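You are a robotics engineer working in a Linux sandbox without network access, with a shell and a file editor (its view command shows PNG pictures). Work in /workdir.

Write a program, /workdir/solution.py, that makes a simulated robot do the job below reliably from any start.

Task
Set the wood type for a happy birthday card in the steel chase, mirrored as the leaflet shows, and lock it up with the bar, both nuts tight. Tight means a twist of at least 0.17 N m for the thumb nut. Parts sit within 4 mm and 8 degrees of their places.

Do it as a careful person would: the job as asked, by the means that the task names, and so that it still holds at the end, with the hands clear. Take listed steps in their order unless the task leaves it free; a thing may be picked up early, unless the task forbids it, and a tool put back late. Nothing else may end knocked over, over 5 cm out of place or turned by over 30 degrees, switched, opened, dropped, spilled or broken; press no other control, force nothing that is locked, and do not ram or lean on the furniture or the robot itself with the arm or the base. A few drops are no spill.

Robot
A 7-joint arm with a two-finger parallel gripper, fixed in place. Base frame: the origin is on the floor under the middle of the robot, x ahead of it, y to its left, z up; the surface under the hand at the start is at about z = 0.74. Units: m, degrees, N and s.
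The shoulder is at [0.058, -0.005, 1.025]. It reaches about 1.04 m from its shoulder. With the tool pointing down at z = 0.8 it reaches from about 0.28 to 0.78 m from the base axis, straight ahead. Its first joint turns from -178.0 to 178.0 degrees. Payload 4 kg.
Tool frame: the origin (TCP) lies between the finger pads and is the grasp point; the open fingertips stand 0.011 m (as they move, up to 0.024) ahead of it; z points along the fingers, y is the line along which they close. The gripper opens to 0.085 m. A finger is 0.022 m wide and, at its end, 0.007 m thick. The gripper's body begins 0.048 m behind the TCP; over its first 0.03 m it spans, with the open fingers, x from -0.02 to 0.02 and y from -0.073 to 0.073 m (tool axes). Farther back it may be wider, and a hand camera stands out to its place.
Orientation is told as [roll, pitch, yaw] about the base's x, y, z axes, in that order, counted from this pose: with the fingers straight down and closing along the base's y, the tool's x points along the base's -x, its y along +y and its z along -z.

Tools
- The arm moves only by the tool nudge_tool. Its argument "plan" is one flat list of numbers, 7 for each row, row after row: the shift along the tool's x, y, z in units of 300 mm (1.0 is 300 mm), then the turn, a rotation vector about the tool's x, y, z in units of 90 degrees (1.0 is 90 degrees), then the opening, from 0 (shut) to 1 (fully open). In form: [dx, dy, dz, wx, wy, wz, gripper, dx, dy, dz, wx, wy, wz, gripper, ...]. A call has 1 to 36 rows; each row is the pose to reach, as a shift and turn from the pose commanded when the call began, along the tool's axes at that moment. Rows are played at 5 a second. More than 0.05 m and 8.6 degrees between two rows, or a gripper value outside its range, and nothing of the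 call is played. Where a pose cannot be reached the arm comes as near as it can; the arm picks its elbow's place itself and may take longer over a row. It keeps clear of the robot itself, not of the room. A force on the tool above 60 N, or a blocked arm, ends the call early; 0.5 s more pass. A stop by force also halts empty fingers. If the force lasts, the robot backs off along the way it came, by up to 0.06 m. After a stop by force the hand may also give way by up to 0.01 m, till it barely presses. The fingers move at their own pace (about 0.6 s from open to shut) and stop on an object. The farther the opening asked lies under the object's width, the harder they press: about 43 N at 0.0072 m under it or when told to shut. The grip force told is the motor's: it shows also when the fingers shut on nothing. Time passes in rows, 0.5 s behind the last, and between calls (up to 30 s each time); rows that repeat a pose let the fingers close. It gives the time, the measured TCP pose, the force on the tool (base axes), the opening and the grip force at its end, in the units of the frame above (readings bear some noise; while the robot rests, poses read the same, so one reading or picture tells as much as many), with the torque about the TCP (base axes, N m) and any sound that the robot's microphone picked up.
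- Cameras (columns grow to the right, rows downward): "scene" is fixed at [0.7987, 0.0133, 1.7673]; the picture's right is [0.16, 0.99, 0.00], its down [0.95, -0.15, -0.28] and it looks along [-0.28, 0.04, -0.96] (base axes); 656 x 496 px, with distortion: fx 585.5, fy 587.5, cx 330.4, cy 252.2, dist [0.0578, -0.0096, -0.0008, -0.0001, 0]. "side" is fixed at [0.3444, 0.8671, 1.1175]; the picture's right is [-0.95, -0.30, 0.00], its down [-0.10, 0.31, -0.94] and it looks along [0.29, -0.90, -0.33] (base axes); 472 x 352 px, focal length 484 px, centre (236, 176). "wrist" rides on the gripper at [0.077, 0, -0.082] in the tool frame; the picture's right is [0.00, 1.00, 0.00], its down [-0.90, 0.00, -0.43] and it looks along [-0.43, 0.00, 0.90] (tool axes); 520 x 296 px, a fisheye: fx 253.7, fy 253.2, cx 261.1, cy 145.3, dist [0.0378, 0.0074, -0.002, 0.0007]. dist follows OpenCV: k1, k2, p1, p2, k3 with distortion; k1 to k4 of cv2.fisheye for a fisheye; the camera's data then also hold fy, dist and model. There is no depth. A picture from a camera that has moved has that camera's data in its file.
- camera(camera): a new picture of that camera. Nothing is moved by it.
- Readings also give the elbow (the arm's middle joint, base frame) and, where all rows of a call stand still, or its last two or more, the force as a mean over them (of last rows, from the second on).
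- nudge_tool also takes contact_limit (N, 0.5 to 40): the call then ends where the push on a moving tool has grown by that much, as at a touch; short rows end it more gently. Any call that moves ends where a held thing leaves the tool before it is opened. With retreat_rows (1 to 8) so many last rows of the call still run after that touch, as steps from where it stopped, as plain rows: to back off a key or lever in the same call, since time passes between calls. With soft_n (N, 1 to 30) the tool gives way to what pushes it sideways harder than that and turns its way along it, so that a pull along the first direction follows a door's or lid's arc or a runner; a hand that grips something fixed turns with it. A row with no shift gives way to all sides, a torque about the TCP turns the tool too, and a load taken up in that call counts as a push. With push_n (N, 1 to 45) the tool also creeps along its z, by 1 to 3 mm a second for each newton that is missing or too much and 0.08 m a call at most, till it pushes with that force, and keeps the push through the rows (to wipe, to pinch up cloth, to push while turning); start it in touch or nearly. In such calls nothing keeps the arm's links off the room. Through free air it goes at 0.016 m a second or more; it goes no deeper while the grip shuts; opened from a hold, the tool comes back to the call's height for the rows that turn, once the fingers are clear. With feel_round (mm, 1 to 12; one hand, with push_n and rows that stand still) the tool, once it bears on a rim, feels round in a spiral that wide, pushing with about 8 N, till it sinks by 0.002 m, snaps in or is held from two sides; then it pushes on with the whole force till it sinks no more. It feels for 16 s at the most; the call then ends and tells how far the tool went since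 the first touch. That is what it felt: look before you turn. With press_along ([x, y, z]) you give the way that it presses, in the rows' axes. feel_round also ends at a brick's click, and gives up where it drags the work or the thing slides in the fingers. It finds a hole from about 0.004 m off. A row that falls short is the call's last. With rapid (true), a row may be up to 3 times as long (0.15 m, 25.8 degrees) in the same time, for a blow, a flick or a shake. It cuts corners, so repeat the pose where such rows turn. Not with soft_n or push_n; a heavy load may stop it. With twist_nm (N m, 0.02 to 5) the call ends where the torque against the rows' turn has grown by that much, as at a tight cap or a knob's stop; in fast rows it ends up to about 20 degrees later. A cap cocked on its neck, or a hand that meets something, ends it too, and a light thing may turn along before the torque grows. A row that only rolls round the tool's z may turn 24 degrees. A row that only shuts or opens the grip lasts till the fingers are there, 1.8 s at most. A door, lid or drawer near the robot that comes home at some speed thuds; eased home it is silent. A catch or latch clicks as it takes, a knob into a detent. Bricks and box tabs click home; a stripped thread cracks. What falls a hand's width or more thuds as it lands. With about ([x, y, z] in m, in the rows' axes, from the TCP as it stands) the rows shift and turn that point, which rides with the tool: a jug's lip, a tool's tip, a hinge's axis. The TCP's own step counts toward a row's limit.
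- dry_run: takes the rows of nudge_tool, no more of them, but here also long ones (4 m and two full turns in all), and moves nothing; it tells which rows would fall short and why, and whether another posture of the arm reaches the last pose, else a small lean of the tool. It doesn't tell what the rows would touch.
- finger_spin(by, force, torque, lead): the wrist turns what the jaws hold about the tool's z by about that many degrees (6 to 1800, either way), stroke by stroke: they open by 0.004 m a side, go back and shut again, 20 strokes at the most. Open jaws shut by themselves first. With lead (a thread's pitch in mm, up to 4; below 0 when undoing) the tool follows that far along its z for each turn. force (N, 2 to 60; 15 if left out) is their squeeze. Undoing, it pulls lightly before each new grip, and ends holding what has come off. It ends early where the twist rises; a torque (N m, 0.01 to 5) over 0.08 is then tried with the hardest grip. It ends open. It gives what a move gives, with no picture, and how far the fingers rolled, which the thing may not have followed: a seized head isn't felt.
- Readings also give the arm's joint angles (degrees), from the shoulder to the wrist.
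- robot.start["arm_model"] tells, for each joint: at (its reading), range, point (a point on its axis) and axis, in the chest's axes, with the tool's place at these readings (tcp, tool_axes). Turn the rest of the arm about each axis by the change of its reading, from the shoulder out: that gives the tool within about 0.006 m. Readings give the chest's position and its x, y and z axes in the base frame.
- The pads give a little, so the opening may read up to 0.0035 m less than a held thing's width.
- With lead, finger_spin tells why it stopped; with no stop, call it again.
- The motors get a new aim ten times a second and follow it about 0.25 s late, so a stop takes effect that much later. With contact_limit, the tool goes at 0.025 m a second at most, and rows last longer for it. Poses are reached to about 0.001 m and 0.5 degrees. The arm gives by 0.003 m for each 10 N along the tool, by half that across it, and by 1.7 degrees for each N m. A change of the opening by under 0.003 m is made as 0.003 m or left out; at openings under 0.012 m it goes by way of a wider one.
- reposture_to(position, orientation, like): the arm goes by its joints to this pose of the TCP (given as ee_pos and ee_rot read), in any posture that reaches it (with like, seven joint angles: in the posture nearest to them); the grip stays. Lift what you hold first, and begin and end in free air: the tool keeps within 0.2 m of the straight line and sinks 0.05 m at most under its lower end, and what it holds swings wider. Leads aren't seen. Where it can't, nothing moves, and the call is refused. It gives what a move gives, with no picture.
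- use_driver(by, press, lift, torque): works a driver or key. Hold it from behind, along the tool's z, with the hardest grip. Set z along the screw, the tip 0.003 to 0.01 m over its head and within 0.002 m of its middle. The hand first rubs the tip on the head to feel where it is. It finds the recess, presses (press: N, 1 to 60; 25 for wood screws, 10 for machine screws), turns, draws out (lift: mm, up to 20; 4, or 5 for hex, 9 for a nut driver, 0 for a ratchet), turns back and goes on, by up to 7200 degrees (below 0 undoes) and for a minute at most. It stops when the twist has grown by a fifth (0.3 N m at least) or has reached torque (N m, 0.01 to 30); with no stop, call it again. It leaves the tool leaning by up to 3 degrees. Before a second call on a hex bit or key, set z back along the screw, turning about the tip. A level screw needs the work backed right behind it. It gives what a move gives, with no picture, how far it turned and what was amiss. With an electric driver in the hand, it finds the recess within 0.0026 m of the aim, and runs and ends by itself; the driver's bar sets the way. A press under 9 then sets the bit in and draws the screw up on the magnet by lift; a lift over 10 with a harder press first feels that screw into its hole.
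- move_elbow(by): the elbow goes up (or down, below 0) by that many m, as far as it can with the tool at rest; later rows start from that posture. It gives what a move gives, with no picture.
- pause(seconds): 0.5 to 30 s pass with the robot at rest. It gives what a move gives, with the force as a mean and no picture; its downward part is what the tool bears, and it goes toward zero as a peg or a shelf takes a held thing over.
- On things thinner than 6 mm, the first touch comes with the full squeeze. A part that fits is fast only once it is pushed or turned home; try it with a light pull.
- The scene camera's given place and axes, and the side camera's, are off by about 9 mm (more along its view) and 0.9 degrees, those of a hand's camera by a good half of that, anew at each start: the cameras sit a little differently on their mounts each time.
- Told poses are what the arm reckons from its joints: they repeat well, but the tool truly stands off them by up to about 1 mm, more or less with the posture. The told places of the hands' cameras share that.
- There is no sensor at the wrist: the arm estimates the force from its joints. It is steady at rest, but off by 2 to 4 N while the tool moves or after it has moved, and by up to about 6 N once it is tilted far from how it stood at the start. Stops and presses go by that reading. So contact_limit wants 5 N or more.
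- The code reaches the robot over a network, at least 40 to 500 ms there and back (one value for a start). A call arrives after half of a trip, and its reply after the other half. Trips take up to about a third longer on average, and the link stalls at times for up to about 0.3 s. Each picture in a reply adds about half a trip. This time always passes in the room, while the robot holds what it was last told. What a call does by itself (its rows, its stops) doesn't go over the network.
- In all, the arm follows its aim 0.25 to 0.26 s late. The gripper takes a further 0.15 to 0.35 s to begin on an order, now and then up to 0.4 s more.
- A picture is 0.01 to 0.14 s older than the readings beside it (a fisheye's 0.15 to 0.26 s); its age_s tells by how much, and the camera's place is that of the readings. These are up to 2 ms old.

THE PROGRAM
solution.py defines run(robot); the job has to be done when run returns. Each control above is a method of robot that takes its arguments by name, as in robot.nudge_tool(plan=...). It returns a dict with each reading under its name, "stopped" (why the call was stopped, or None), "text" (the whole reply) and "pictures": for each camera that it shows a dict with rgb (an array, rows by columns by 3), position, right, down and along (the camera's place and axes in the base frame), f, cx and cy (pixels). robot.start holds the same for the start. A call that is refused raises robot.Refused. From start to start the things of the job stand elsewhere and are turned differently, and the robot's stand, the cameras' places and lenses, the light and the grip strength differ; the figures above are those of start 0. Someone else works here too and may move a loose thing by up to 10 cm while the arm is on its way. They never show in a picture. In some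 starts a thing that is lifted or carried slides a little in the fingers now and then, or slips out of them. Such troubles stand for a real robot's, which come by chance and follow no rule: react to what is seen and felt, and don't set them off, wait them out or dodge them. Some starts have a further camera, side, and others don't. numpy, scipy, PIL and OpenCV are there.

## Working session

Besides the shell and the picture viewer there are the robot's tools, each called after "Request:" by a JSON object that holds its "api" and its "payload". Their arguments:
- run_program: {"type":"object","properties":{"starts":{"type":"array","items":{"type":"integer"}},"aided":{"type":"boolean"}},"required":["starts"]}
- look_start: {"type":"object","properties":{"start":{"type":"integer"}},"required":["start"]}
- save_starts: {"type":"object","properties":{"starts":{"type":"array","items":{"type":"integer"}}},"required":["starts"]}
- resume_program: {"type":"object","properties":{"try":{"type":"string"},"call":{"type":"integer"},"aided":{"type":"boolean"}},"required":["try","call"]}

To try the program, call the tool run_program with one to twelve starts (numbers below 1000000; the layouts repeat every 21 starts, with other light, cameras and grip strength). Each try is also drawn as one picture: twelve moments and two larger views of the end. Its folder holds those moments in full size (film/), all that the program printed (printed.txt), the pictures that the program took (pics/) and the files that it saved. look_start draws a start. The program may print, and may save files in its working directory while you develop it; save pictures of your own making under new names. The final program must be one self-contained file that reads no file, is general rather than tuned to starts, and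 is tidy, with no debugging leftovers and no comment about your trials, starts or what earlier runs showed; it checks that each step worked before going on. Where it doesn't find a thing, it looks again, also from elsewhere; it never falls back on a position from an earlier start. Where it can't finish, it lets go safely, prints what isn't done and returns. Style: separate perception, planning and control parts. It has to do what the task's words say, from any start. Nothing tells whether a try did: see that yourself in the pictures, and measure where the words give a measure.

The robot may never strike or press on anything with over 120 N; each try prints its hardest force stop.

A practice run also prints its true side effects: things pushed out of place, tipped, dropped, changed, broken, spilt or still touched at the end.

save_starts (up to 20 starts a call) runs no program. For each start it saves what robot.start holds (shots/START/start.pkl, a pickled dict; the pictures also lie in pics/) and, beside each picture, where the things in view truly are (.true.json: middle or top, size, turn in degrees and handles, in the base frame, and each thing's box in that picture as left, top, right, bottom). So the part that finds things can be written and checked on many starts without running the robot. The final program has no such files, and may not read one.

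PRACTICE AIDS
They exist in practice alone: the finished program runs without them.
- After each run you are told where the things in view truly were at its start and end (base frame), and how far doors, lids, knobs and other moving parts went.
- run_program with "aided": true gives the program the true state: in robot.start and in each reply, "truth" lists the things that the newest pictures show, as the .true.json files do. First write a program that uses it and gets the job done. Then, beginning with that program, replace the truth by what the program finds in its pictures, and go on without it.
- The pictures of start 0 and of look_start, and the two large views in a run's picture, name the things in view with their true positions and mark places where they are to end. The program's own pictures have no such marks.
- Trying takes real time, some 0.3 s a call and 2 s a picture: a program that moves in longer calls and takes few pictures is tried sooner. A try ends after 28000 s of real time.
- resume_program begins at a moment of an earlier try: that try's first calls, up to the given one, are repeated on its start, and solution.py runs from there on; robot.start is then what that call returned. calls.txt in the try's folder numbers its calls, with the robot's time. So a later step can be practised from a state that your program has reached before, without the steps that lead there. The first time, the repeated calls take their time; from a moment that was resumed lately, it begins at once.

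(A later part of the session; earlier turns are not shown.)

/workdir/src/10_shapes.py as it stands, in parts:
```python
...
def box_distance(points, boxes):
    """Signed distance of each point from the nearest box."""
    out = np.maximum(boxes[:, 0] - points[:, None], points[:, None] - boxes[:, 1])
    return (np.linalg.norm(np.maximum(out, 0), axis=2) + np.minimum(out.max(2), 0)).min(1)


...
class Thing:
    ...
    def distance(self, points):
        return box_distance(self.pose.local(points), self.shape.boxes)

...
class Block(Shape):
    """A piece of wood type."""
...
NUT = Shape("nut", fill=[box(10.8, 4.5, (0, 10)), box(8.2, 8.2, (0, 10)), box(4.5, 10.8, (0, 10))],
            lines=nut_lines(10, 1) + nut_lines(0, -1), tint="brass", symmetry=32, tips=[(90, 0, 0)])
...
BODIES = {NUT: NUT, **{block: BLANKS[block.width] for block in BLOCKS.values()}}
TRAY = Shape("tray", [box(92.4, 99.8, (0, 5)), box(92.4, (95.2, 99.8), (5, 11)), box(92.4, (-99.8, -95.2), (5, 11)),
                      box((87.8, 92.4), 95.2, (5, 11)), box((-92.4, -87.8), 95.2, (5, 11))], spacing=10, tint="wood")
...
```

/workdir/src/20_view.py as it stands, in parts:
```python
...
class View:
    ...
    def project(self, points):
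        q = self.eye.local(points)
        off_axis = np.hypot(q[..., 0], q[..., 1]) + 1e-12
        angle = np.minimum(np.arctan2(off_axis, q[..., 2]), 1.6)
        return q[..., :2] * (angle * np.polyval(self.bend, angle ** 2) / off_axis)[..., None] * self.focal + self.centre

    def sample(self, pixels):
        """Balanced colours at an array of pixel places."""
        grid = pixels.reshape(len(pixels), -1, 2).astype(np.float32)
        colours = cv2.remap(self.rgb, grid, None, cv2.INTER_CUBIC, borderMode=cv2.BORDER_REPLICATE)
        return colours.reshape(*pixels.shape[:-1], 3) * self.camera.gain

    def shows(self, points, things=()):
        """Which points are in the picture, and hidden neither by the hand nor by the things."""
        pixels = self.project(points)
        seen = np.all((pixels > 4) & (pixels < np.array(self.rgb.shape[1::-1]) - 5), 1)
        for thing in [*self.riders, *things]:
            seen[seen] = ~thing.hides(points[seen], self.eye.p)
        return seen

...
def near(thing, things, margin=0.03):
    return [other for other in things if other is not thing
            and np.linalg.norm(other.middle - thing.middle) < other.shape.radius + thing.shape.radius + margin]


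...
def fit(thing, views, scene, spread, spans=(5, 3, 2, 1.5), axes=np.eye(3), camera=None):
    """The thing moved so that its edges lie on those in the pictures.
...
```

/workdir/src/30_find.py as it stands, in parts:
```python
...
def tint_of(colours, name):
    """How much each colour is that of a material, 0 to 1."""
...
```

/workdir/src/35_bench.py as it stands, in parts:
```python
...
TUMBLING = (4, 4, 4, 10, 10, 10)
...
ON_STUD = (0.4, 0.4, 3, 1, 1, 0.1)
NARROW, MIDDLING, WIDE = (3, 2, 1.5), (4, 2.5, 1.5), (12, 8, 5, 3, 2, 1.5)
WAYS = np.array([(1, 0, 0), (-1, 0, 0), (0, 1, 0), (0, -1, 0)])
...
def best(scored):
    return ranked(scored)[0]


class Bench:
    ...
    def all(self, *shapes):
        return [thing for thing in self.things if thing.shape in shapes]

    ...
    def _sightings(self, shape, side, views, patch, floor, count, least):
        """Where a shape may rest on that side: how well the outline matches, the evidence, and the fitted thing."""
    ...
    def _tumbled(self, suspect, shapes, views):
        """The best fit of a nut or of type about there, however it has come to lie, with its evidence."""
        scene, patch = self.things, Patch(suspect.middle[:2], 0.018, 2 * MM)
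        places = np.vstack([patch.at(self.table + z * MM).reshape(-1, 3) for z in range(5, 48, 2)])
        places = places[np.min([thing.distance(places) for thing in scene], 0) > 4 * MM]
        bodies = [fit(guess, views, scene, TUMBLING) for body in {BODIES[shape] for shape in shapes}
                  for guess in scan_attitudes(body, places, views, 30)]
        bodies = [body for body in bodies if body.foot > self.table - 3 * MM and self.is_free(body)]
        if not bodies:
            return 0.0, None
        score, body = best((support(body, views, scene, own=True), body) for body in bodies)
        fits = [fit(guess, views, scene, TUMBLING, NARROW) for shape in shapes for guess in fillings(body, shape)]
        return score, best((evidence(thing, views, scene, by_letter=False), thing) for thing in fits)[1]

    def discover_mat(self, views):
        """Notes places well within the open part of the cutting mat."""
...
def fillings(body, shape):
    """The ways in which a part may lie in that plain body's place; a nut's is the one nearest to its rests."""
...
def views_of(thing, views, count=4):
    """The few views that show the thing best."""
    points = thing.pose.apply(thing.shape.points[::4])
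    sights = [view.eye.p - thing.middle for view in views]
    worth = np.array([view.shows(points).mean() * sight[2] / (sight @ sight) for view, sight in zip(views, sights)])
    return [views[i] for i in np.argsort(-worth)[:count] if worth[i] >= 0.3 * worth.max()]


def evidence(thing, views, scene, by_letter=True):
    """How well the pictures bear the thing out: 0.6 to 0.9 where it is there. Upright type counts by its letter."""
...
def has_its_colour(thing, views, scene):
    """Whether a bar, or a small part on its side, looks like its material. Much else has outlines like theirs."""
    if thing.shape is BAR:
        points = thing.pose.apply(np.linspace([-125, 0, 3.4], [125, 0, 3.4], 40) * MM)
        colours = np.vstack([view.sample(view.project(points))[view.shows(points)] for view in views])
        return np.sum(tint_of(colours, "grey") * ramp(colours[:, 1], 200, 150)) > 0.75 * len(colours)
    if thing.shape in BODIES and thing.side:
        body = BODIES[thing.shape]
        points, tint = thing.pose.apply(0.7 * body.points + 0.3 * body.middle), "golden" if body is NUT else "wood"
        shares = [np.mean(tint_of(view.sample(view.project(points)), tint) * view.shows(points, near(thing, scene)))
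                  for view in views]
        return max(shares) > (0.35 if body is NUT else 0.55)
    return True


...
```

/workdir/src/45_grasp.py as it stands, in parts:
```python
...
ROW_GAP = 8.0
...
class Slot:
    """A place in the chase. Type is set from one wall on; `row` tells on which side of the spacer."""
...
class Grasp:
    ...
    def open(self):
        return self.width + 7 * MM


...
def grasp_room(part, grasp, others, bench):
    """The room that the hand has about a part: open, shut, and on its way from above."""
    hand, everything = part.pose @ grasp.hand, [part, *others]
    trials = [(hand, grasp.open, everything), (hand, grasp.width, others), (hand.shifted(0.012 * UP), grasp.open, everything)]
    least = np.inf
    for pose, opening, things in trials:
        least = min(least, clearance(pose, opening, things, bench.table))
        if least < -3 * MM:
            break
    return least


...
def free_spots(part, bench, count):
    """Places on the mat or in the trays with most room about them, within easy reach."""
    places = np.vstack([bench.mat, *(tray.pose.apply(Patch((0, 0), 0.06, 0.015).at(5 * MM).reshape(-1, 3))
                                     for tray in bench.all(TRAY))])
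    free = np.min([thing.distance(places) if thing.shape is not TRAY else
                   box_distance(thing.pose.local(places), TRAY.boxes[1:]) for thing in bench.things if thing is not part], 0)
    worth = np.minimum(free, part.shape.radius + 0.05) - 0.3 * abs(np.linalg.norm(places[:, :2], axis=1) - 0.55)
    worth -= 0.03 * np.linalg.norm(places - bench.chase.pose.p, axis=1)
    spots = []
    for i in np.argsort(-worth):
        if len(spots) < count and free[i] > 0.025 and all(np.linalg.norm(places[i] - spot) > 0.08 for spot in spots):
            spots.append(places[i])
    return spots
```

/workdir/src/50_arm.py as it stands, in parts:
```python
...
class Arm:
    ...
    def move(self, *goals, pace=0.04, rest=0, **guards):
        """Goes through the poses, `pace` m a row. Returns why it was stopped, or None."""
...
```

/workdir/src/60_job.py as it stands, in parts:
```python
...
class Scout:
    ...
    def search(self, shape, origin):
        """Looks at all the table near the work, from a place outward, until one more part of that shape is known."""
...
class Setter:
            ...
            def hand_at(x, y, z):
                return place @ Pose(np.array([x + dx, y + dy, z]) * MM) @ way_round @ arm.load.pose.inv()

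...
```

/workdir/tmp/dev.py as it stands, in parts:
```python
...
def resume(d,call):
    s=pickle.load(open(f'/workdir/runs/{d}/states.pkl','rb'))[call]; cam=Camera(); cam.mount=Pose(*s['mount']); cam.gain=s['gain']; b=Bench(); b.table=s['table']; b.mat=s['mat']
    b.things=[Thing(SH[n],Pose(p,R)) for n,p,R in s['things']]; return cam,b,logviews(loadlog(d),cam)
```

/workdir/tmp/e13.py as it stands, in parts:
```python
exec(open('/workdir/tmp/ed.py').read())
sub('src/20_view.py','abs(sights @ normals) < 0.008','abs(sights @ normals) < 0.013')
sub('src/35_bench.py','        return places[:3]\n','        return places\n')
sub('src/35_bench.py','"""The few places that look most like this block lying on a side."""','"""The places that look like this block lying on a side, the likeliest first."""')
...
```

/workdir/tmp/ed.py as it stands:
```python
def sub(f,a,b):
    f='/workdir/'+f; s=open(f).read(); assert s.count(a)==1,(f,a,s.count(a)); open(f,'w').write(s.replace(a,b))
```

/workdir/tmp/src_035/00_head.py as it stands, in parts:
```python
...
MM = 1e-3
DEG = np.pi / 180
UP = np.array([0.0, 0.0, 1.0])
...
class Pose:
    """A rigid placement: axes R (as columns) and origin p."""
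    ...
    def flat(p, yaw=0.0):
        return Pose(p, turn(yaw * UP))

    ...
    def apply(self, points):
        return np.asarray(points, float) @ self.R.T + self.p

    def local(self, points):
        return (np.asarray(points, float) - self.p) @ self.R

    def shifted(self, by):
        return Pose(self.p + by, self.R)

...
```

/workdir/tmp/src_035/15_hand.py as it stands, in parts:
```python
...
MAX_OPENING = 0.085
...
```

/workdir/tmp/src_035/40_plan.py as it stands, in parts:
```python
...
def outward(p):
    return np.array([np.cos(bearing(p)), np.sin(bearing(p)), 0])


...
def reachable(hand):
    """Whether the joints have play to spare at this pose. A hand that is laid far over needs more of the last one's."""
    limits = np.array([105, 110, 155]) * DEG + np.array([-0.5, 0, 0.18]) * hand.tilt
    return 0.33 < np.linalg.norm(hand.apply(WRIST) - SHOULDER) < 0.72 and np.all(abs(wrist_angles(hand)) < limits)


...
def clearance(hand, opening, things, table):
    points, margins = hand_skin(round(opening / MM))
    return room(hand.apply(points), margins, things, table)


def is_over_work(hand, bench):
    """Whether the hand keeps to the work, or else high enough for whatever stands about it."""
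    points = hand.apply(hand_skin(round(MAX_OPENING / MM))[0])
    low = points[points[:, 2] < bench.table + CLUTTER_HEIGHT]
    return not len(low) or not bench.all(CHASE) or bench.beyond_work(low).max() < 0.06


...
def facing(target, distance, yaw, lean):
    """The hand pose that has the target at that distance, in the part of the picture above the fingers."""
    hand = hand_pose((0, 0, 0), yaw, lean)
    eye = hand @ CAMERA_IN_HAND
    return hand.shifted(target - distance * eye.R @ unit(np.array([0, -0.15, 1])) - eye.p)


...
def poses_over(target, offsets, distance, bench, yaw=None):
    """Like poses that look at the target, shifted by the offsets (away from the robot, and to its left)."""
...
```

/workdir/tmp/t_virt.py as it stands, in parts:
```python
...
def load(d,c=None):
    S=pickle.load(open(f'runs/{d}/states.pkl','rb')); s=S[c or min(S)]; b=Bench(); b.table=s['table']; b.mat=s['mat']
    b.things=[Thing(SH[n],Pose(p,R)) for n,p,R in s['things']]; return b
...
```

```bash
cd /workdir && cat > tmp/t21.py <<'E'
exec(open('/workdir/tmp/dev.py').read())
import os
for d in sorted(os.listdir('/workdir/runs')):
    if d[:3] not in ('033','034','036'): continue
    S=pickle.load(open(f'/workdir/runs/{d}/states.pkl','rb')); c=min(S)
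    cam,b,V=resume(d,c); V=[v for v in V if v.call<c]
    out=[]
    for f in b.all(NUT):
        views=views_of(f,V)
        points, tint = f.pose.apply(0.7 * NUT.points + 0.3 * NUT.middle), "golden"
        out.append(max(np.mean(tint_of(view.sample(view.project(points)), tint) * view.shows(points, near(f, b.things))) for view in views))
    print(d,np.array(out),flush=True)
E
timeout 500 python -u tmp/t21.py; cat src/40_plan.py
```

```text
033_start51 [1. 1.]
033_start53 [0.96 1.  ]
033_start60 [0.98 0.99]
033_start61 [0.97 0.97]
034_start43 [1.   0.95]
034_start44 [0.94 1.  ]
034_start46 [0.97 0.97]
034_start49 [0.95 0.99]
034_start52 [0.93 0.93]
034_start55 [0.95 0.98]
036_start101 [0.96 0.91]
036_start102 [0.97 0.96]
036_start103 [0.97 0.96]
036_start84 [0.99 0.99]
036_start85 [0.99 0.94]
036_start87 [0.92 0.87]
036_start93 [0.97 1.  ]
036_start94 [0.93 0.98]
036_start95 [0.99 0.99]
036_start96 [0.91 0.99]
036_start97 [0.99 0.94]
036_start99 [0.96 0.99]


# =============================================================================
# Planning: reach, clearance and routes
# =============================================================================

SHOULDER = np.array([0.06, 0.0, 1.0247])
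UPPER_ARM, FOREARM = 0.421, 0.314
WRIST = np.array([0, 0, -0.3095])
CARRY_HEIGHT = 0.048
CLUTTER_HEIGHT = 0.105


def bearing(p):
    return np.arctan2(p[1] - SHOULDER[1], p[0] - SHOULDER[0])


def outward(p):
    return np.array([np.cos(bearing(p)), np.sin(bearing(p)), 0])


def wrist_angles(hand):
    """About what the last three joints read at this pose, with the elbow up."""
    line = hand.apply(WRIST) - SHOULDER
    span, across = np.linalg.norm(line), unit(np.cross(UP, line))
    dip = np.arccos(np.clip((span ** 2 + FOREARM ** 2 - UPPER_ARM ** 2) / (2 * span * FOREARM), -1, 1))
    forearm, (x, y, z) = turn(dip * across) @ line / span, hand.R.T
    hinge = unit(np.cross(forearm, z))
    hinge *= np.sign(hinge @ across + 0.7)
    return np.arctan2([np.cross(hinge, across) @ forearm, np.cross(forearm, z) @ hinge, hinge @ x],
                      [hinge @ across, forearm @ z, -hinge @ y])


def reachable(hand):
    """Whether the joints have play to spare at this pose. A hand that is laid far over needs more of the last one's."""
    limits = np.array([105, 110, 155]) * DEG + np.array([-0.5, 0, 0.18]) * hand.tilt
    return 0.33 < np.linalg.norm(hand.apply(WRIST) - SHOULDER) < 0.72 and np.all(abs(wrist_angles(hand)) < limits)


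def winding(hand, joint):
    """The hand's yaw, counted as far round as goes with that reading of the last joint."""
    about = joint + bearing(hand.p) - np.pi
    return about + wrap(yaw_and_lean(hand)[0] - about)


@functools.lru_cache(100)
def hand_skin(opening):
    """Points on the hand, for an opening in whole mm, and the room that each of them wants."""
    points, margins = [], []
    wants = [(3, 1.0), (4, 1.5), (7, 3), (9, 4)] * 2 + [(12, 6)] * 2 + [(12, 8), (22, 10)]
    for (low, high), (spacing, margin) in zip(finger_boxes(opening * MM) + PALM_BOXES + WRIST_BOXES, wants):
        axes = [np.linspace(a, b, int((b - a) / spacing) + 2) for a, b in zip(low, high)]
        grid = np.stack(np.meshgrid(*axes), -1).reshape(-1, 3)
        skin = grid[np.any((grid == low) | (grid == high), 1)]
        points.append(skin)
        margins.append(np.full(len(skin), margin))
    return np.vstack(points) * MM, np.concatenate(margins) * MM


def room(points, margins, things, table):
    """By how much the points keep more than their margins from the table and the things (0.02 at most)."""
    margins = np.broadcast_to(margins, len(points))
    least = min(0.02, (points[:, 2] - margins).min() - table)
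    for thing in things:
        close = np.linalg.norm(points - thing.middle, axis=1) < thing.shape.radius + 0.03
        if close.any():
            spare = 0.012 if thing.shape is LEAFLET else 0
            least = min(least, (thing.distance(points[close]) - margins[close]).min() - spare)
    return least


def clearance(hand, opening, things, table):
    points, margins = hand_skin(round(opening / MM))
    return room(hand.apply(points), margins, things, table)


def is_over_work(hand, bench):
    """Whether the hand keeps to the work, or else high enough for whatever stands about it."""
    points = hand.apply(hand_skin(round(MAX_OPENING / MM))[0])
    low = points[points[:, 2] < bench.table + CLUTTER_HEIGHT]
    return not len(low) or not bench.all(CHASE) or bench.beyond_work(low).max() < 0.06


def interpolate(start, joint, goals, pace):
    """Poses along straight legs, such that the wrist never turns through the end of its range."""
    p, yaw, lean = start.p, winding(start, joint), yaw_and_lean(start)[1]
    path = []
    for goal in goals:
        to_yaw, to_lean = yaw_and_lean(goal)
        to_yaw = yaw + wrap(to_yaw - yaw)
        if abs(to_yaw - yaw) > 30 * DEG or abs(to_yaw + np.pi - bearing(goal.p)) > 200 * DEG:
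            to_yaw = winding(goal, wrist_angles(goal)[2])
        swing = abs(to_yaw - yaw) + np.linalg.norm(to_lean - lean)
        count = int(max(np.linalg.norm(goal.p - p) / pace, swing / (8 * DEG))) + 1
        for t in np.arange(1, count + 1) / count:
            path.append(hand_pose(p + t * (goal.p - p), yaw + t * (to_yaw - yaw), lean + t * (to_lean - lean)))
        p, yaw, lean = goal.p, to_yaw, to_lean
    return path


def raised(hand, opening, load, height):
    """The hand lifted, if need be, so that neither it nor its load hangs below that height."""
    points = hand_skin(round(opening / MM))[0]
    if load:
        points = np.vstack([points, load.pose.apply(load.shape.corners)])
    return hand.shifted(max(0, height - hand.apply(points)[:, 2].min()) * UP)


def route(start, joint, goal, opening, load, bench):
    """Poses that lead up, across and down to the goal, clear of everything; None if there are none."""
    def is_clear(hand):
        return (clearance(hand, opening, bench.things, bench.table) > 0.004 and is_over_work(hand, bench) and
                (not load or room((hand @ load.pose).apply(load.shape.points), 0.006, bench.things, bench.table) > 0))

    for free_tilt, extra in itertools.product((35 * DEG, np.pi), (0, 0.02, 0.06, 0.15, 0.27)):
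        first, last = (raised(pose, opening, load, bench.table + CARRY_HEIGHT + extra) for pose in (start, goal))
        hub = np.r_[bench.chase.pose.p[:2], max(first.p[2], last.p[2])] if bench.all(CHASE) else first.p
        upright = [hand_pose(pose.p, yaw_and_lean(pose)[0]) for pose in (first, last)]
        for via in ([], [Pose(hub, first.R), Pose(hub, last.R)], upright):
            path = interpolate(first, joint, [*via, last], 0.04)[:-1]
            if all(hand.tilt < free_tilt or reachable(hand) for hand in path) and all(map(is_clear, path)):
                legs = [first, *via, last, goal]
                return [pose for pose, before in zip(legs, [start, *legs]) if abs(before.step_to(pose)).max() > 1e-4]
    return None


# =============================================================================
# Planning: where to look from
# =============================================================================

def facing(target, distance, yaw, lean):
    """The hand pose that has the target at that distance, in the part of the picture above the fingers."""
    hand = hand_pose((0, 0, 0), yaw, lean)
    eye = hand @ CAMERA_IN_HAND
    return hand.shifted(target - distance * eye.R @ unit(np.array([0, -0.15, 1])) - eye.p)


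def can_look(hand, bench):
    return (reachable(hand) and is_over_work(hand, bench)
            and clearance(hand, MAX_OPENING, bench.things, bench.table) > 0.015)


def overview_poses(swing=0):
    """High places that see the whole table between them, all swung round the robot by so many degrees."""
    poses = []
    for radius, angle, lean in [(0.48, 0, 8), (0.48, -42, 8), (0.66, -34, 22), (0.66, -11, 22), (0.66, 11, 22),
                                (0.66, 34, 22), (0.48, 42, 8)]:
        out = turn((angle + swing) * DEG * UP)[:, 0]
        hand = hand_pose((0, 0, 0), (angle + swing) * DEG + np.pi, np.cross(out, UP) * lean * DEG)
        poses.append(hand.shifted(np.r_[SHOULDER[:2], 1.18] + radius * out - hand.apply(CAMERA_IN_HAND.p)))
    return poses


def poses_around(target, bench):
    """Places all round a target, turned and leaned in many ways, from which the camera's seat shows."""
    poses = []
    for swing, roll, pitch in [(135, 0, 0), (90, 0, 25), (45, 0, -12), (0, 25, 10), (0, -25, 10), (-45, 0, -12),
                               (-90, 0, 25), (-135, 0, 0)]:
        yaw = bearing(target) + np.pi + swing * DEG
        lean = turn(yaw * UP) @ [roll * DEG, pitch * DEG, 0]
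        options = (facing(target, distance, yaw, lean + more * DEG * np.cross(outward(target), UP))
                   for more in (0, 10, 20) for distance in (0.21, 0.26, 0.32))
        poses += itertools.islice((hand for hand in options if can_look(hand, bench)), 1)
    return poses


def poses_over(target, offsets, distance, bench, yaw=None):
    """Like poses that look at the target, shifted by the offsets (away from the robot, and to its left)."""
    neutral = bearing(target) + np.pi
    yaws = ([] if yaw is None else [yaw]) + [neutral + swing * DEG for swing in (0, 45, -45, 90, -90, 140, -140)]
    for farther, lean, yaw in itertools.product((0, 0.05, 0.12), (8, 0, 20, 32, 45), yaws):
        hand = facing(target, distance + farther, yaw, lean * DEG * np.cross(outward(target), UP))
        poses = [hand.shifted(turn(yaw * UP) @ [-ahead, -left, 0]) for ahead, left in offsets]
        if all(can_look(pose, bench) for pose in poses):
            return poses
    return []


def poses_beside(thing, bench):
    """Places that see a thing aslant from its four sides, as far as they can be reached, and one from above."""
    poses = poses_over(thing.middle, [(0, 0)], 0.16, bench)
    for k in range(4):
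        side = turn((thing.heading + k * 90 * DEG) * UP)[:, 0]
        yaws = sorted((thing.heading + (k + 1) * 90 * DEG + half for half in (0, np.pi)),
                      key=lambda yaw: abs(wrist_angles(hand_pose(thing.middle, yaw))[2]))
        options = (facing(thing.middle, height, yaw, lean * DEG * np.cross(outward(thing.middle), UP)).shifted(aside * side)
                   for height, aside in [(0.16, 0.14), (0.2, 0.14), (0.17, 0.09), (0.24, 0.14)] for lean in (0, 15, 30) for yaw in yaws)
        poses += itertools.islice((hand for hand in options if can_look(hand, bench)), 1)
    return poses
```

```bash
cd /workdir && cat > tmp/e14.py <<'E'
exec(open('/workdir/tmp/ed.py').read())
sub('src/35_bench.py','''    """Whether a bar, or a small part on its side, looks like its material. Much else has outlines like theirs."""''','''    """Whether the bar, a nut or type looks like its material. Much else has outlines like theirs."""''')
sub('src/35_bench.py','''    if thing.shape in BODIES and thing.side:
        body = BODIES[thing.shape]''','''    if thing.shape in BODIES:
        body = BODIES[thing.shape]''')
sub('src/35_bench.py','''        fits = [fit(guess, views, scene, TUMBLING, NARROW) for shape in shapes for guess in fillings(body, shape)]
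        return score, best((evidence(thing, views, scene, by_letter=False), thing) for thing in fits)[1]
''','''        fits = [fit(guess, views, scene, TUMBLING, NARROW) for shape in shapes for guess in fillings(body, shape)]
        part = best((evidence(thing, views, scene, by_letter=False), thing) for thing in fits)[1]
        return score * has_its_colour(part, views, scene), part
''')
E
python tmp/e14.py; awk 'length>120{print FILENAME":"FNR": "$0}' src/*.py
```

```text
src/30_find.py:198:         image = cv2.fillPoly(np.zeros((size, size), np.float32), [c.round().astype(np.int32) for c in corners], 1, shift=4)
src/30_find.py:230:             guesses.append(Thing(block, Pose.flat([*patch.places[around][top], level - Block.RELIEF * MM], yaws[around][top])))
src/35_bench.py:147:                  for side in (1, 3, 5) for outline, _, thing in self._sightings(shape, side, views, patch, floor, 40, 0.33)]
src/35_bench.py:340:     for slid, swung, spans in [(0, 0, (3, 2, 1.5)), (0, 0, (7, 4, 2.5, 1.5)), (3, 0, (4, 2.5, 1.5)), (6, 0, (4, 2.5, 1.5)),
src/40_plan.py:186:         options = (facing(thing.middle, height, yaw, lean * DEG * np.cross(outward(thing.middle), UP)).shifted(aside * side)
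src/40_plan.py:187:                    for height, aside in [(0.16, 0.14), (0.2, 0.14), (0.17, 0.09), (0.24, 0.14)] for lean in (0, 15, 30) for yaw in yaws)
src/45_grasp.py:34:             slots.append(Slot(f"{letter} in the {'top' if row > 0 else 'bottom'} row", block, place, 4 * MM, row, i == 0))
src/45_grasp.py:120:     trials = [(hand, grasp.open, everything), (hand, grasp.width, others), (hand.shifted(0.012 * UP), grasp.open, everything)]
src/45_grasp.py:205:         if all(reachable(hand) and is_over_work(hand, bench) and clearance(hand, grasp.open, bench.things, bench.table) > 0
src/45_grasp.py:221:     path = [Thing(slot.shape, place @ Pose([x * MM, 0, z * MM])) for x, z in [(0, 0), (ROW_GAP * abs(slot.row), 12), (0, 25)]]
src/45_grasp.py:245:                    box_distance(thing.pose.local(places), TRAY.boxes[1:]) for thing in bench.things if thing is not part], 0)
src/50_arm.py:35:             rows += [*(step.p / 0.3), *(Rotation.from_matrix(step.R).as_rotvec() / (90 * DEG)), self.asked / MAX_OPENING]
src/50_arm.py:62:         """Turns the hand about its fingers, clockwise as it looks, `step` a row, and advances it by `sink` meanwhile."""
src/60_job.py:318:                 or arm.move(hand_at(along, against, 12.8), hand_at(along, against, depth), pace=0.002, contact_limit=10)):
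src/60_job.py:349:         """Turns a nut down its stud, stroke by stroke, until the arm feels the twist asked for; False if it never does."""
```

```bash
cd /workdir && cat > tmp/e15.py <<'E'
exec(open('/workdir/tmp/ed.py').read())
sub('src/30_find.py','''        image = cv2.fillPoly(np.zeros((size, size), np.float32), [c.round().astype(np.int32) for c in corners], 1, shift=4)
''','''        image = np.zeros((size, size), np.float32)
        cv2.fillPoly(image, [outline.round().astype(np.int32) for outline in corners], 1, shift=4)
''')
sub('src/30_find.py','''            guesses.append(Thing(block, Pose.flat([*patch.places[around][top], level - Block.RELIEF * MM], yaws[around][top])))
''','''            foot = [*patch.places[around][top], level - Block.RELIEF * MM]
            guesses.append(Thing(block, Pose.flat(foot, yaws[around][top])))
''')
sub('src/35_bench.py','''                 for side in (1, 3, 5) for outline, _, thing in self._sightings(shape, side, views, patch, floor, 40, 0.33)]''','''                 for side in (1, 3, 5)
                 for outline, _, thing in self._sightings(shape, side, views, patch, floor, 40, 0.33)]''')
sub('src/35_bench.py','''    for slid, swung, spans in [(0, 0, (3, 2, 1.5)), (0, 0, (7, 4, 2.5, 1.5)), (3, 0, (4, 2.5, 1.5)), (6, 0, (4, 2.5, 1.5)),
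                               (0, 10, (7, 4, 2.5, 1.5)), (0, -10, (7, 4, 2.5, 1.5))]:''','''    for slid, swung, spans in [(0, 0, NARROW), (0, 0, BROAD), (3, 0, MIDDLING), (6, 0, MIDDLING),
                               (0, 10, BROAD), (0, -10, BROAD)]:''')
sub('src/35_bench.py','''NARROW, MIDDLING, WIDE = (3, 2, 1.5), (4, 2.5, 1.5), (12, 8, 5, 3, 2, 1.5)''','''NARROW, MIDDLING, BROAD, WIDE = (3, 2, 1.5), (4, 2.5, 1.5), (7, 4, 2.5, 1.5), (12, 8, 5, 3, 2, 1.5)''')
sub('src/40_plan.py','''        options = (facing(thing.middle, height, yaw, lean * DEG * np.cross(outward(thing.middle), UP)).shifted(aside * side)
                   for height, aside in [(0.16, 0.14), (0.2, 0.14), (0.17, 0.09), (0.24, 0.14)] for lean in (0, 15, 30) for yaw in yaws)
''','''        options = (facing(thing.middle, height, yaw, lean * DEG * across).shifted(aside * side)
                   for height, aside in [(0.16, 0.14), (0.2, 0.14), (0.17, 0.09), (0.24, 0.14)]
                   for lean in (0, 15, 30) for yaw in yaws)
''')
sub('src/40_plan.py','''    poses = poses_over(thing.middle, [(0, 0)], 0.16, bench)
''','''    poses, across = poses_over(thing.middle, [(0, 0)], 0.16, bench), np.cross(outward(thing.middle), UP)
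''')
sub('src/45_grasp.py','''            slots.append(Slot(f"{letter} in the {'top' if row > 0 else 'bottom'} row", block, place, 4 * MM, row, i == 0))
''','''            name = f"{letter} in the {'top' if row > 0 else 'bottom'} row"
            slots.append(Slot(name, block, place, 4 * MM, row, i == 0))
''')
sub('src/45_grasp.py','''    trials = [(hand, grasp.open, everything), (hand, grasp.width, others), (hand.shifted(0.012 * UP), grasp.open, everything)]
    least = np.inf
    for pose, opening, things in trials:
''','''    least = np.inf
    for pose, opening, things in [(hand, grasp.open, everything), (hand, grasp.width, others),
                                  (hand.shifted(0.012 * UP), grasp.open, everything)]:
''')
sub('src/45_grasp.py','''        if all(reachable(hand) and is_over_work(hand, bench) and clearance(hand, grasp.open, bench.things, bench.table) > 0
               for hand in hands):''','''        if all(reachable(hand) and is_over_work(hand, bench)
               and clearance(hand, grasp.open, bench.things, bench.table) > 0 for hand in hands):''')
sub('src/45_grasp.py','''    path = [Thing(slot.shape, place @ Pose([x * MM, 0, z * MM])) for x, z in [(0, 0), (ROW_GAP * abs(slot.row), 12), (0, 25)]]
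''','''    path = [Thing(slot.shape, place @ Pose([x * MM, 0, z * MM]))
            for x, z in [(0, 0), (ROW_GAP * abs(slot.row), 12), (0, 25)]]
''')
sub('src/45_grasp.py','''    free = np.min([thing.distance(places) if thing.shape is not TRAY else
                   box_distance(thing.pose.local(places), TRAY.boxes[1:]) for thing in bench.things if thing is not part], 0)
''','''    free = np.min([box_distance(thing.pose.local(places), TRAY.boxes[1:] if thing.shape is TRAY else thing.shape.boxes)
                   for thing in bench.things if thing is not part], 0)
''')
sub('src/50_arm.py','''            rows += [*(step.p / 0.3), *(Rotation.from_matrix(step.R).as_rotvec() / (90 * DEG)), self.asked / MAX_OPENING]
''','''            rotvec = Rotation.from_matrix(step.R).as_rotvec()
            rows += [*(step.p / 0.3), *(rotvec / (90 * DEG)), self.asked / MAX_OPENING]
''')
sub('src/50_arm.py','''        """Turns the hand about its fingers, clockwise as it looks, `step` a row, and advances it by `sink` meanwhile."""''','''        """Turns the hand about its fingers, clockwise as it looks, `step` a row, and advances it by `sink`."""''')
sub('src/60_job.py','''                or arm.move(hand_at(along, against, 12.8), hand_at(along, against, depth), pace=0.002, contact_limit=10)):''','''                or arm.move(*(hand_at(along, against, z) for z in (12.8, depth)), pace=0.002, contact_limit=10)):''')
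sub('src/60_job.py','''        """Turns a nut down its stud, stroke by stroke, until the arm feels the twist asked for; False if it never does."""''','''        """Turns a nut down its stud, stroke by stroke, until it stands the twist asked for; False if it never does."""''')
E
python tmp/e15.py; awk 'length>120{print FILENAME":"FNR": "$0}' src/*.py; awk '/== #17[0-9]|== #18[0-9]/{p=1} /== #24[0-9]|== #25[0-9]/{p=0} p' runs/036_start84/trace.txt | cut -c1-170 | head -60
```

```text
== #176 t318 Y in the bottom row
   confirm Y True 0.85 moved -0.1 0.2 0.0 -0.0 -0.0 -0.3 
   #181 picked at 743.7 -116.9 751.9 side 0 slant 0 w 21.5 open 21.6 grasp 0.0 0.0 37.3 tilt 0 j -9.3 67.6 1.3 36.6 -0.9 75.7 -5.4
   in hand: ('-1.1 -0.0 1.9 0.0 0.9 -0.5', '0.60')
   chase True 0.78 -0.3 0.0 0.1 0.0 -0.0 0.0
   #185 move  at 8.2 -1.5 12.5 0.3 0.1 -0.0 F 0.1 -0.2 -0.4
   #186 move STOP stopped in row 9: the force on the tool chang at 1.5 0.9 12.9 0.3 0.1 0.1 F 2.1 -0.4 -0.5
   in hand: ('-0.9 0.0 2.1 -0.1 0.7 -0.1', '0.51')
   chase True 0.82 0.3 -0.1 0.0 0.0 -0.0 -0.0
   #192 move STOP stopped in row 9: the force on the tool chang at 2.3 0.6 11.1 0.1 -0.1 -0.3 F 1.8 0.9 -0.5
   in hand: ('0.0 0.0 -0.3 0.0 -0.1 0.2', '0.54')
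   chase True 0.82 -0.0 0.2 -0.0 0.0 -0.0 0.0
   #197 move  at 9.5 -1.1 12.4 -0.2 -0.1 0.0 F 1.0 0.2 -1.4
   #198 move STOP stopped in row 9: the force on the tool chang at 2.8 0.4 11.3 -0.2 -0.1 0.0 F 0.9 -0.3 -1.9
   in hand: ('0.1 0.0 -0.3 0.1 -0.1 -0.2', '0.54')
   chase True 0.84 -0.1 -0.3 0.0 0.0 -0.0 0.0
   #203 move  at 8.2 -2.3 12.4 0.1 0.0 0.2 F -0.1 -0.0 -2.0
   #204 move STOP stopped in row 9: the force on the tool chang at 1.3 -0.0 11.7 0.1 0.0 0.2 F 0.9 0.1 -1.9
   in hand: ('0.1 -0.0 -0.3 0.1 0.0 0.0', '0.53')
   chase True 0.83 0.4 0.2 0.0 0.0 -0.0 -0.0
   #209 move  at 6.6 -1.6 12.9 -0.2 -0.0 -0.2 F 1.3 1.5 -2.8
   #210 move STOP stopped in row 9: the force on the tool chang at 0.8 0.2 12.1 -0.2 0.1 -0.2 F 0.5 -0.9 -0.8
   in hand: ('0.1 -0.0 -0.3 0.1 -0.1 -0.1', '0.58')
   chase True 0.83 0.2 0.1 0.1 0.0 0.0 0.1
   #215 move  at 7.9 -0.4 12.5 0.2 0.1 0.3 F -0.8 1.2 -1.9
   #216 move STOP stopped in row 9: the force on the tool chang at 2.0 1.5 12.2 0.2 0.1 0.3 F 0.2 0.3 -1.2
  !! TROUBLE #217 it does not go in
  recover #217 
   chase True 0.77 -0.4 0.1 -0.1 0.0 0.0 -0.1
   adopt [] ['0.59', '0.52', '0.50', '0.49', '0.44', '0.42'] doubt ['I']
   missing []
== #229 t400 Y in the bottom row
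   confirm Y True 0.81 moved -0.1 1.8 -0.0 0.0 0.0 -0.7 
   #234 picked at 464.9 286.7 751.6 side 0 slant 0 w 21.5 open 21.6 grasp 0.0 0.0 37.3 tilt 0 j 15.2 47.4 -33.3 94.0 32.7 48.7 62.4
   in hand: ('-0.0 -0.2 0.1 0.2 -0.1 -0.3', '0.59')
   chase True 0.77 0.0 -0.3 0.1 -0.0 -0.0 0.1
   #238 move  at 8.5 -1.5 12.9 -0.0 -0.3 -0.1 F -0.1 0.3 -1.0
   #239 move  at 2.5 0.1 4.2 -0.0 -0.2 -0.1 F -0.7 -1.6 -1.0
   #240 move  at 0.7 0.2 3.9 -0.0 -0.2 -0.1 F -1.0 -0.5 -1.9
   chase True 0.81 -0.0 0.1 0.0 -0.0 -0.0 0.0
   confirm Y True 0.80 moved 0.8 -0.6 -0.0 0.0 -0.0 -0.4 slot 0.6 0.8 -0.0 0.0 0.0 -0.4
```

```bash
cd /workdir && cat tmp/mk_inhand.py; ls -la tmp/inhand.pkl; grep -h "in hand" runs/03[3-6]*/trace.txt | python -c "
import sys,re,numpy as np
R=[]
for l in sys.stdin:
    m=re.search(r\"\('(.*)', '(.*)'\)\",l)
    if m: R.append([*map(float,m[1].split()),float(m[2])])
R=np.array(R); print(len(R)); np.set_printoptions(precision=2,suppress=True)
print(np.percentile(R,[1,5,25,50,75,95,99],axis=0))
B=R[(abs(R[:,2])>1.2)|(abs(R[:,0])>1)]; print(len(B)); print(B[np.argsort(B[:,2])])
"
```

```text
exec(open('/workdir/tmp/dev.py').read())
import os
D=[]
def tpose(t):
    sh=SH[truthname(t)]; return Thing(sh,Pose.flat(np.array(t['centre'])-[0,0,0.01165],t['yaw']*DEG))
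for d in sorted(os.listdir('runs')):
    if not d.startswith(('021','024')): continue
    S=pickle.load(open(f'runs/{d}/states.pkl','rb')); log=loadlog(d); keys=sorted(S)
    for c0,c1 in zip(keys,keys[1:]):
        cams=[i for i in range(c0+1,min(c1+1,len(log))) if log[i][0]=='camera']
        if len(cams)<2 or cams[1]-cams[0]!=5 or log[cams[1]-1][2].get('opening',0)<0.012: continue
        s=S[c0]; cam=Camera(); cam.mount=Pose(*s['mount']); cam.gain=s['gain']
        v0,v1=[mkview(unpack(log[i][2]),log[i-1][2],cam) for i in cams[:2]]
        hand=handof(log[cams[0]+2][2])
        b=Bench(); b.table=s['table']; b.things=[Thing(SH[n],Pose(p,R)) for n,p,R in s['things']]
        part=min([t for t in b.things if t.shape not in FIXTURES],key=lambda t:np.linalg.norm(t.middle-hand.apply([0,0,0.025])))
        if not b.confirm(part,[v0]): continue
        held=hand.inv()@part.pose; load=Thing(part.shape,held.shifted([0,-held.apply(part.shape.middle)[1],0]))
        tr=None
        if isinstance(part.shape,Block):
            T=[t for t in log[cams[1]][2].get('truth',[]) if 'block' in t['name'] and np.linalg.norm(np.array(t['centre'])-v1.hand.apply(load.middle))<0.02]
            T0=[t for t in log[cams[0]][2].get('truth',[]) if 'block' in t['name'] and np.linalg.norm(np.array(t['centre'])-part.middle)<0.008]
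            if T and T0: tr=(v1.hand.local(T[0]['centre'])-hand.local(T0[0]['centre']),T[0]['tilt'],T0[0]['tilt'])
        D.append(dict(d=d,call=cams[1],shape=part.shape.name,load=(load.pose.p,load.pose.R),pic=log[cams[1]][2],m=log[cams[1]-1][2],mount=s['mount'],gain=s['gain'],tr=tr))
pickle.dump(D,open('tmp/inhand.pkl','wb')); print(len(D))
-rw-r--r-- 1 agent agent 50450582 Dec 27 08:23 tmp/inhand.pkl
593
[[-1.11 -0.5  -0.71 -0.2  -1.41 -0.8   0.46]
 [-0.9  -0.34 -0.2  -0.2  -0.8  -0.54  0.54]
 [-0.5  -0.1   0.1   0.   -0.2  -0.2   0.66]
 [-0.3   0.    0.3   0.    0.1   0.    0.73]
 [ 0.    0.2   0.5   0.1   0.5   0.1   0.78]
 [ 0.3   0.4   1.    0.2   0.94  0.4   0.85]
 [ 0.41  0.51  3.01  0.3   1.3   0.8   0.91]]
33
[[ 0.3   0.5  -1.7  -0.4   0.3  -0.2   0.8 ]
 [ 2.1   0.2  -0.8   0.1   8.2   0.1   0.74]
 [-1.1   0.   -0.2  -0.1  -0.7   0.5   0.72]
 [-1.3  -0.2   0.5   0.2   0.9  -0.8   0.72]
 [-1.1   0.1   0.6   0.1  -1.5  -0.2   0.7 ]
 [-1.1   0.6   0.7   0.    0.7   0.3   0.8 ]
 [ 1.2  -0.2   1.3  -0.2  -0.9   0.2   0.5 ]
 [-1.3   0.4   1.3   0.1   0.4  -0.2   0.77]
 [-0.3   0.2   1.3  -0.   -1.6  -0.1   0.7 ]
 [-0.1   0.2   1.4   0.   -0.6   0.1   0.57]
 [-0.2   0.2   1.5   0.   -0.4  -0.1   0.8 ]
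 [-0.9  -0.2   1.5  -0.1  -0.3   0.1   0.79]
 [-1.2   0.2   1.6   0.1   0.7   0.1   0.73]
 [ 0.7  -0.4   1.6  -0.1   1.1   0.2   0.7 ]
 [ 0.4  -0.    1.7   0.2   0.9   0.    0.72]
 [ 0.3   0.1   1.7   0.1   0.1  -0.5   0.53]
 [-1.1  -0.    1.9   0.    0.9  -0.5   0.6 ]
 [-0.2  -0.1   1.9  -0.1  -0.7  -0.1   0.62]
 [-1.4  -0.2   2.    0.1   0.9  -0.5   0.53]
 [-1.6  -0.3   2.1   0.    0.8   0.2   0.89]
 [-0.9   0.    2.1  -0.1   0.7  -0.1   0.51]
 [ 0.2  -0.1   2.2   0.    1.4   0.2   0.89]
 [-0.4   0.3   2.3  -0.   -1.1   0.1   0.68]
 [ 0.3   0.1   2.3   0.    1.2  -0.1   0.83]
 [-0.4  -0.2   2.8  -0.   -0.3   0.1   0.88]
 [ 1.2  -0.5   2.8   0.2  -0.1  -0.8   0.6 ]
 [-0.1  -0.3   3.   -0.1   0.    0.2   0.89]
 [-0.2  -0.5   3.1   0.1  -0.4  -0.4   0.83]
 [-0.3   0.2   3.3   0.   -1.2  -0.2   0.67]
 [-0.7  -0.    3.3   0.1   0.1  -0.    0.87]
 [ 1.5   0.5   3.4   0.1   0.4  -0.3   0.63]
 [-1.3   0.    3.9  -0.   -0.3   0.9   0.77]
 [-0.2  -0.1   4.    0.   -0.2   0.1   0.55]]
```

```bash
cd /workdir && sed -e "s/('021','024')/('033','034','036')/" -e "s#tmp/inhand.pkl#tmp/inhand2.pkl#" tmp/mk_inhand.py > tmp/mk_inhand2.py && timeout 550 python -u tmp/mk_inhand2.py; cat > tmp/t22.py <<'E'
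exec(open('/workdir/tmp/dev.py').read())
D=pickle.load(open('tmp/inhand2.pkl','rb'))
R=[]
for k,e in enumerate(D):
    if e['tr'] is None or e['tr'][2]>3: continue
    R.append([k,*(e['tr'][0]*1e3),e['tr'][1]])
R=np.array(R); print(len(R)); print(np.percentile(R[:,1:],[1,5,25,50,75,95,99],axis=0)); print(R[(abs(R[:,1:4]).max(1)>0.9)|(R[:,4]>2)])
E
python tmp/t22.py
```

```text
368
265
[[-1.31 -1.44 -0.4   0.  ]
 [-0.93 -1.01 -0.3   0.  ]
 [-0.35 -0.45  0.1   0.  ]
 [-0.   -0.09  0.4   0.  ]
 [ 0.35  0.41  0.61  0.  ]
 [ 0.86  1.05  1.42  1.  ]
 [ 1.17  1.41  3.57  1.  ]]
[[  1.    -0.51  -0.39   3.     0.  ]
 [  2.     0.24   0.9    0.8    1.  ]
 [  4.     0.71   0.26   3.81   1.  ]
 [  8.     0.9   -1.02   0.7    0.  ]
 [ 10.     1.1    0.17   0.31   0.  ]
 [ 11.    -1.09   0.73   1.41   0.  ]
 [ 12.     0.86   1.6    0.9    1.  ]
 [ 13.     0.28  -0.91   0.41   0.  ]
 [ 16.    -1.12  -0.11   0.52   0.  ]
 [ 22.    -1.07   0.24   2.88   0.  ]
 [ 29.     0.5    1.16   0.1    0.  ]
 [ 33.     0.46  -0.3    0.92   0.  ]
 [ 41.    -0.68  -0.37   1.1    0.  ]
 [ 42.     0.97   0.26   1.2    0.  ]
 [ 47.    -0.01   0.93   0.5    0.  ]
 [ 52.    -0.78  -1.43   0.     0.  ]
 [ 62.     0.22  -2.27   0.41   1.  ]
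 [ 66.    -0.01  -1.23  -0.4    1.  ]
 [ 73.     0.13   0.98  -0.39   0.  ]
 [ 90.     0.04  -1.07   0.3    0.  ]
 [ 91.     0.82  -1.02   0.4    0.  ]
 [ 93.    -0.62  -0.8    2.84   0.  ]
 [ 98.     0.25  -0.25   3.3    1.  ]
 [ 99.     0.03  -0.44   1.1    0.  ]
 [104.     0.05   1.08   0.31   0.  ]
 [117.     0.39  -1.     1.79   1.  ]
 [121.     0.14   0.91   0.2    0.  ]
 [123.    -0.24  -0.93  -0.1    0.  ]
 [133.     1.34  -0.51   0.2    1.  ]
 [138.     0.56  -0.97   1.     1.  ]
 [140.    -0.95  -0.37   1.1    1.  ]
 [141.     0.39  -1.18   0.1    1.  ]
 [143.    -1.04   0.86   0.41   0.  ]
 [145.    -0.62  -1.86   0.7    1.  ]
 [146.     0.23   0.19   0.96   0.  ]
 [147.    -0.17  -0.31   1.01   0.  ]
 [164.     0.24   0.41   3.5    1.  ]
 [166.    -1.13  -0.29   0.3    0.  ]
 [174.    -0.08   0.93   0.6    0.  ]
 [175.    -0.07   1.22  -0.2    0.  ]
 [186.    -0.18   1.15   0.7    0.  ]
 [201.    -1.08   0.91  -0.2    0.  ]
 [205.     1.27   0.05  -0.2    0.  ]
 [206.     0.47  -1.2   -0.21   0.  ]
 [212.     0.91  -0.11   0.6    0.  ]
 [214.    -0.12   1.1    0.01   0.  ]
 [220.     0.33  -0.24   0.91   0.  ]
 [243.     0.68  -1.18   0.4    0.  ]
 [246.     1.25  -0.34   0.21   0.  ]
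 [247.    -0.81   1.18   0.7    0.  ]
 [255.     0.18  -0.91   0.4    0.  ]
 [256.    -1.09  -0.55   0.9    0.  ]
 [257.    -0.1   -0.2    1.2    0.  ]
 [258.    -0.93   0.07   0.1    0.  ]
 [260.    -1.89  -0.86   0.91   0.  ]
 [262.     0.92   0.68   0.9    0.  ]
 [268.     0.91  -0.09  -0.3    0.  ]
 [271.    -0.92   0.26  -0.11   0.  ]
 [277.     0.86   0.9   -0.     1.  ]
 [291.    -0.49   0.14   2.1    0.  ]
 [293.    -0.76  -1.01   0.     1.  ]
 [297.    -0.24   1.07   0.5    1.  ]
 [300.    -0.29   1.2    0.59   0.  ]
 [306.    -0.61  -0.94   0.82   1.  ]
 [307.    -0.04   1.5    0.48   1.  ]
 [308.    -0.53   0.65   1.21   0.  ]
 [309.    -0.3    0.7    4.5    1.  ]
 [310.    -0.77   1.36   0.01   1.  ]
 [312.    -0.23   1.14   0.4    0.  ]
 [313.    -1.73  -0.42   2.3    0.  ]
 [316.    -0.15   1.68   0.29   0.  ]
 [317.     0.9   -0.54  -0.1    0.  ]
 [318.     0.09   1.     0.6    0.  ]
 [322.    -0.51  -0.94   0.7    0.  ]
 [334.    -0.26  -0.93   3.71   1.  ]
 [339.    -1.3   -0.28   1.     0.  ]
 [342.    -0.44   0.44   2.9    0.  ]
 [345.    -0.14   0.32   3.     1.  ]
 [346.    -0.4   -0.14   1.     0.  ]
 [348.    -1.01   1.11  -0.4    0.  ]
 [353.     0.17  -1.19   0.3    0.  ]
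 [354.     1.13  -0.23   0.61   1.  ]
 [356.    -1.33  -1.45   0.7    0.  ]
 [357.     0.66  -1.     0.7    0.  ]
 [359.    -0.91   0.18   0.53   1.  ]
 [360.    -0.49   0.63   1.42   3.  ]
 [362.    -0.68  -0.99   0.33   0.  ]
 [363.     1.02  -1.07   0.62   1.  ]]
```

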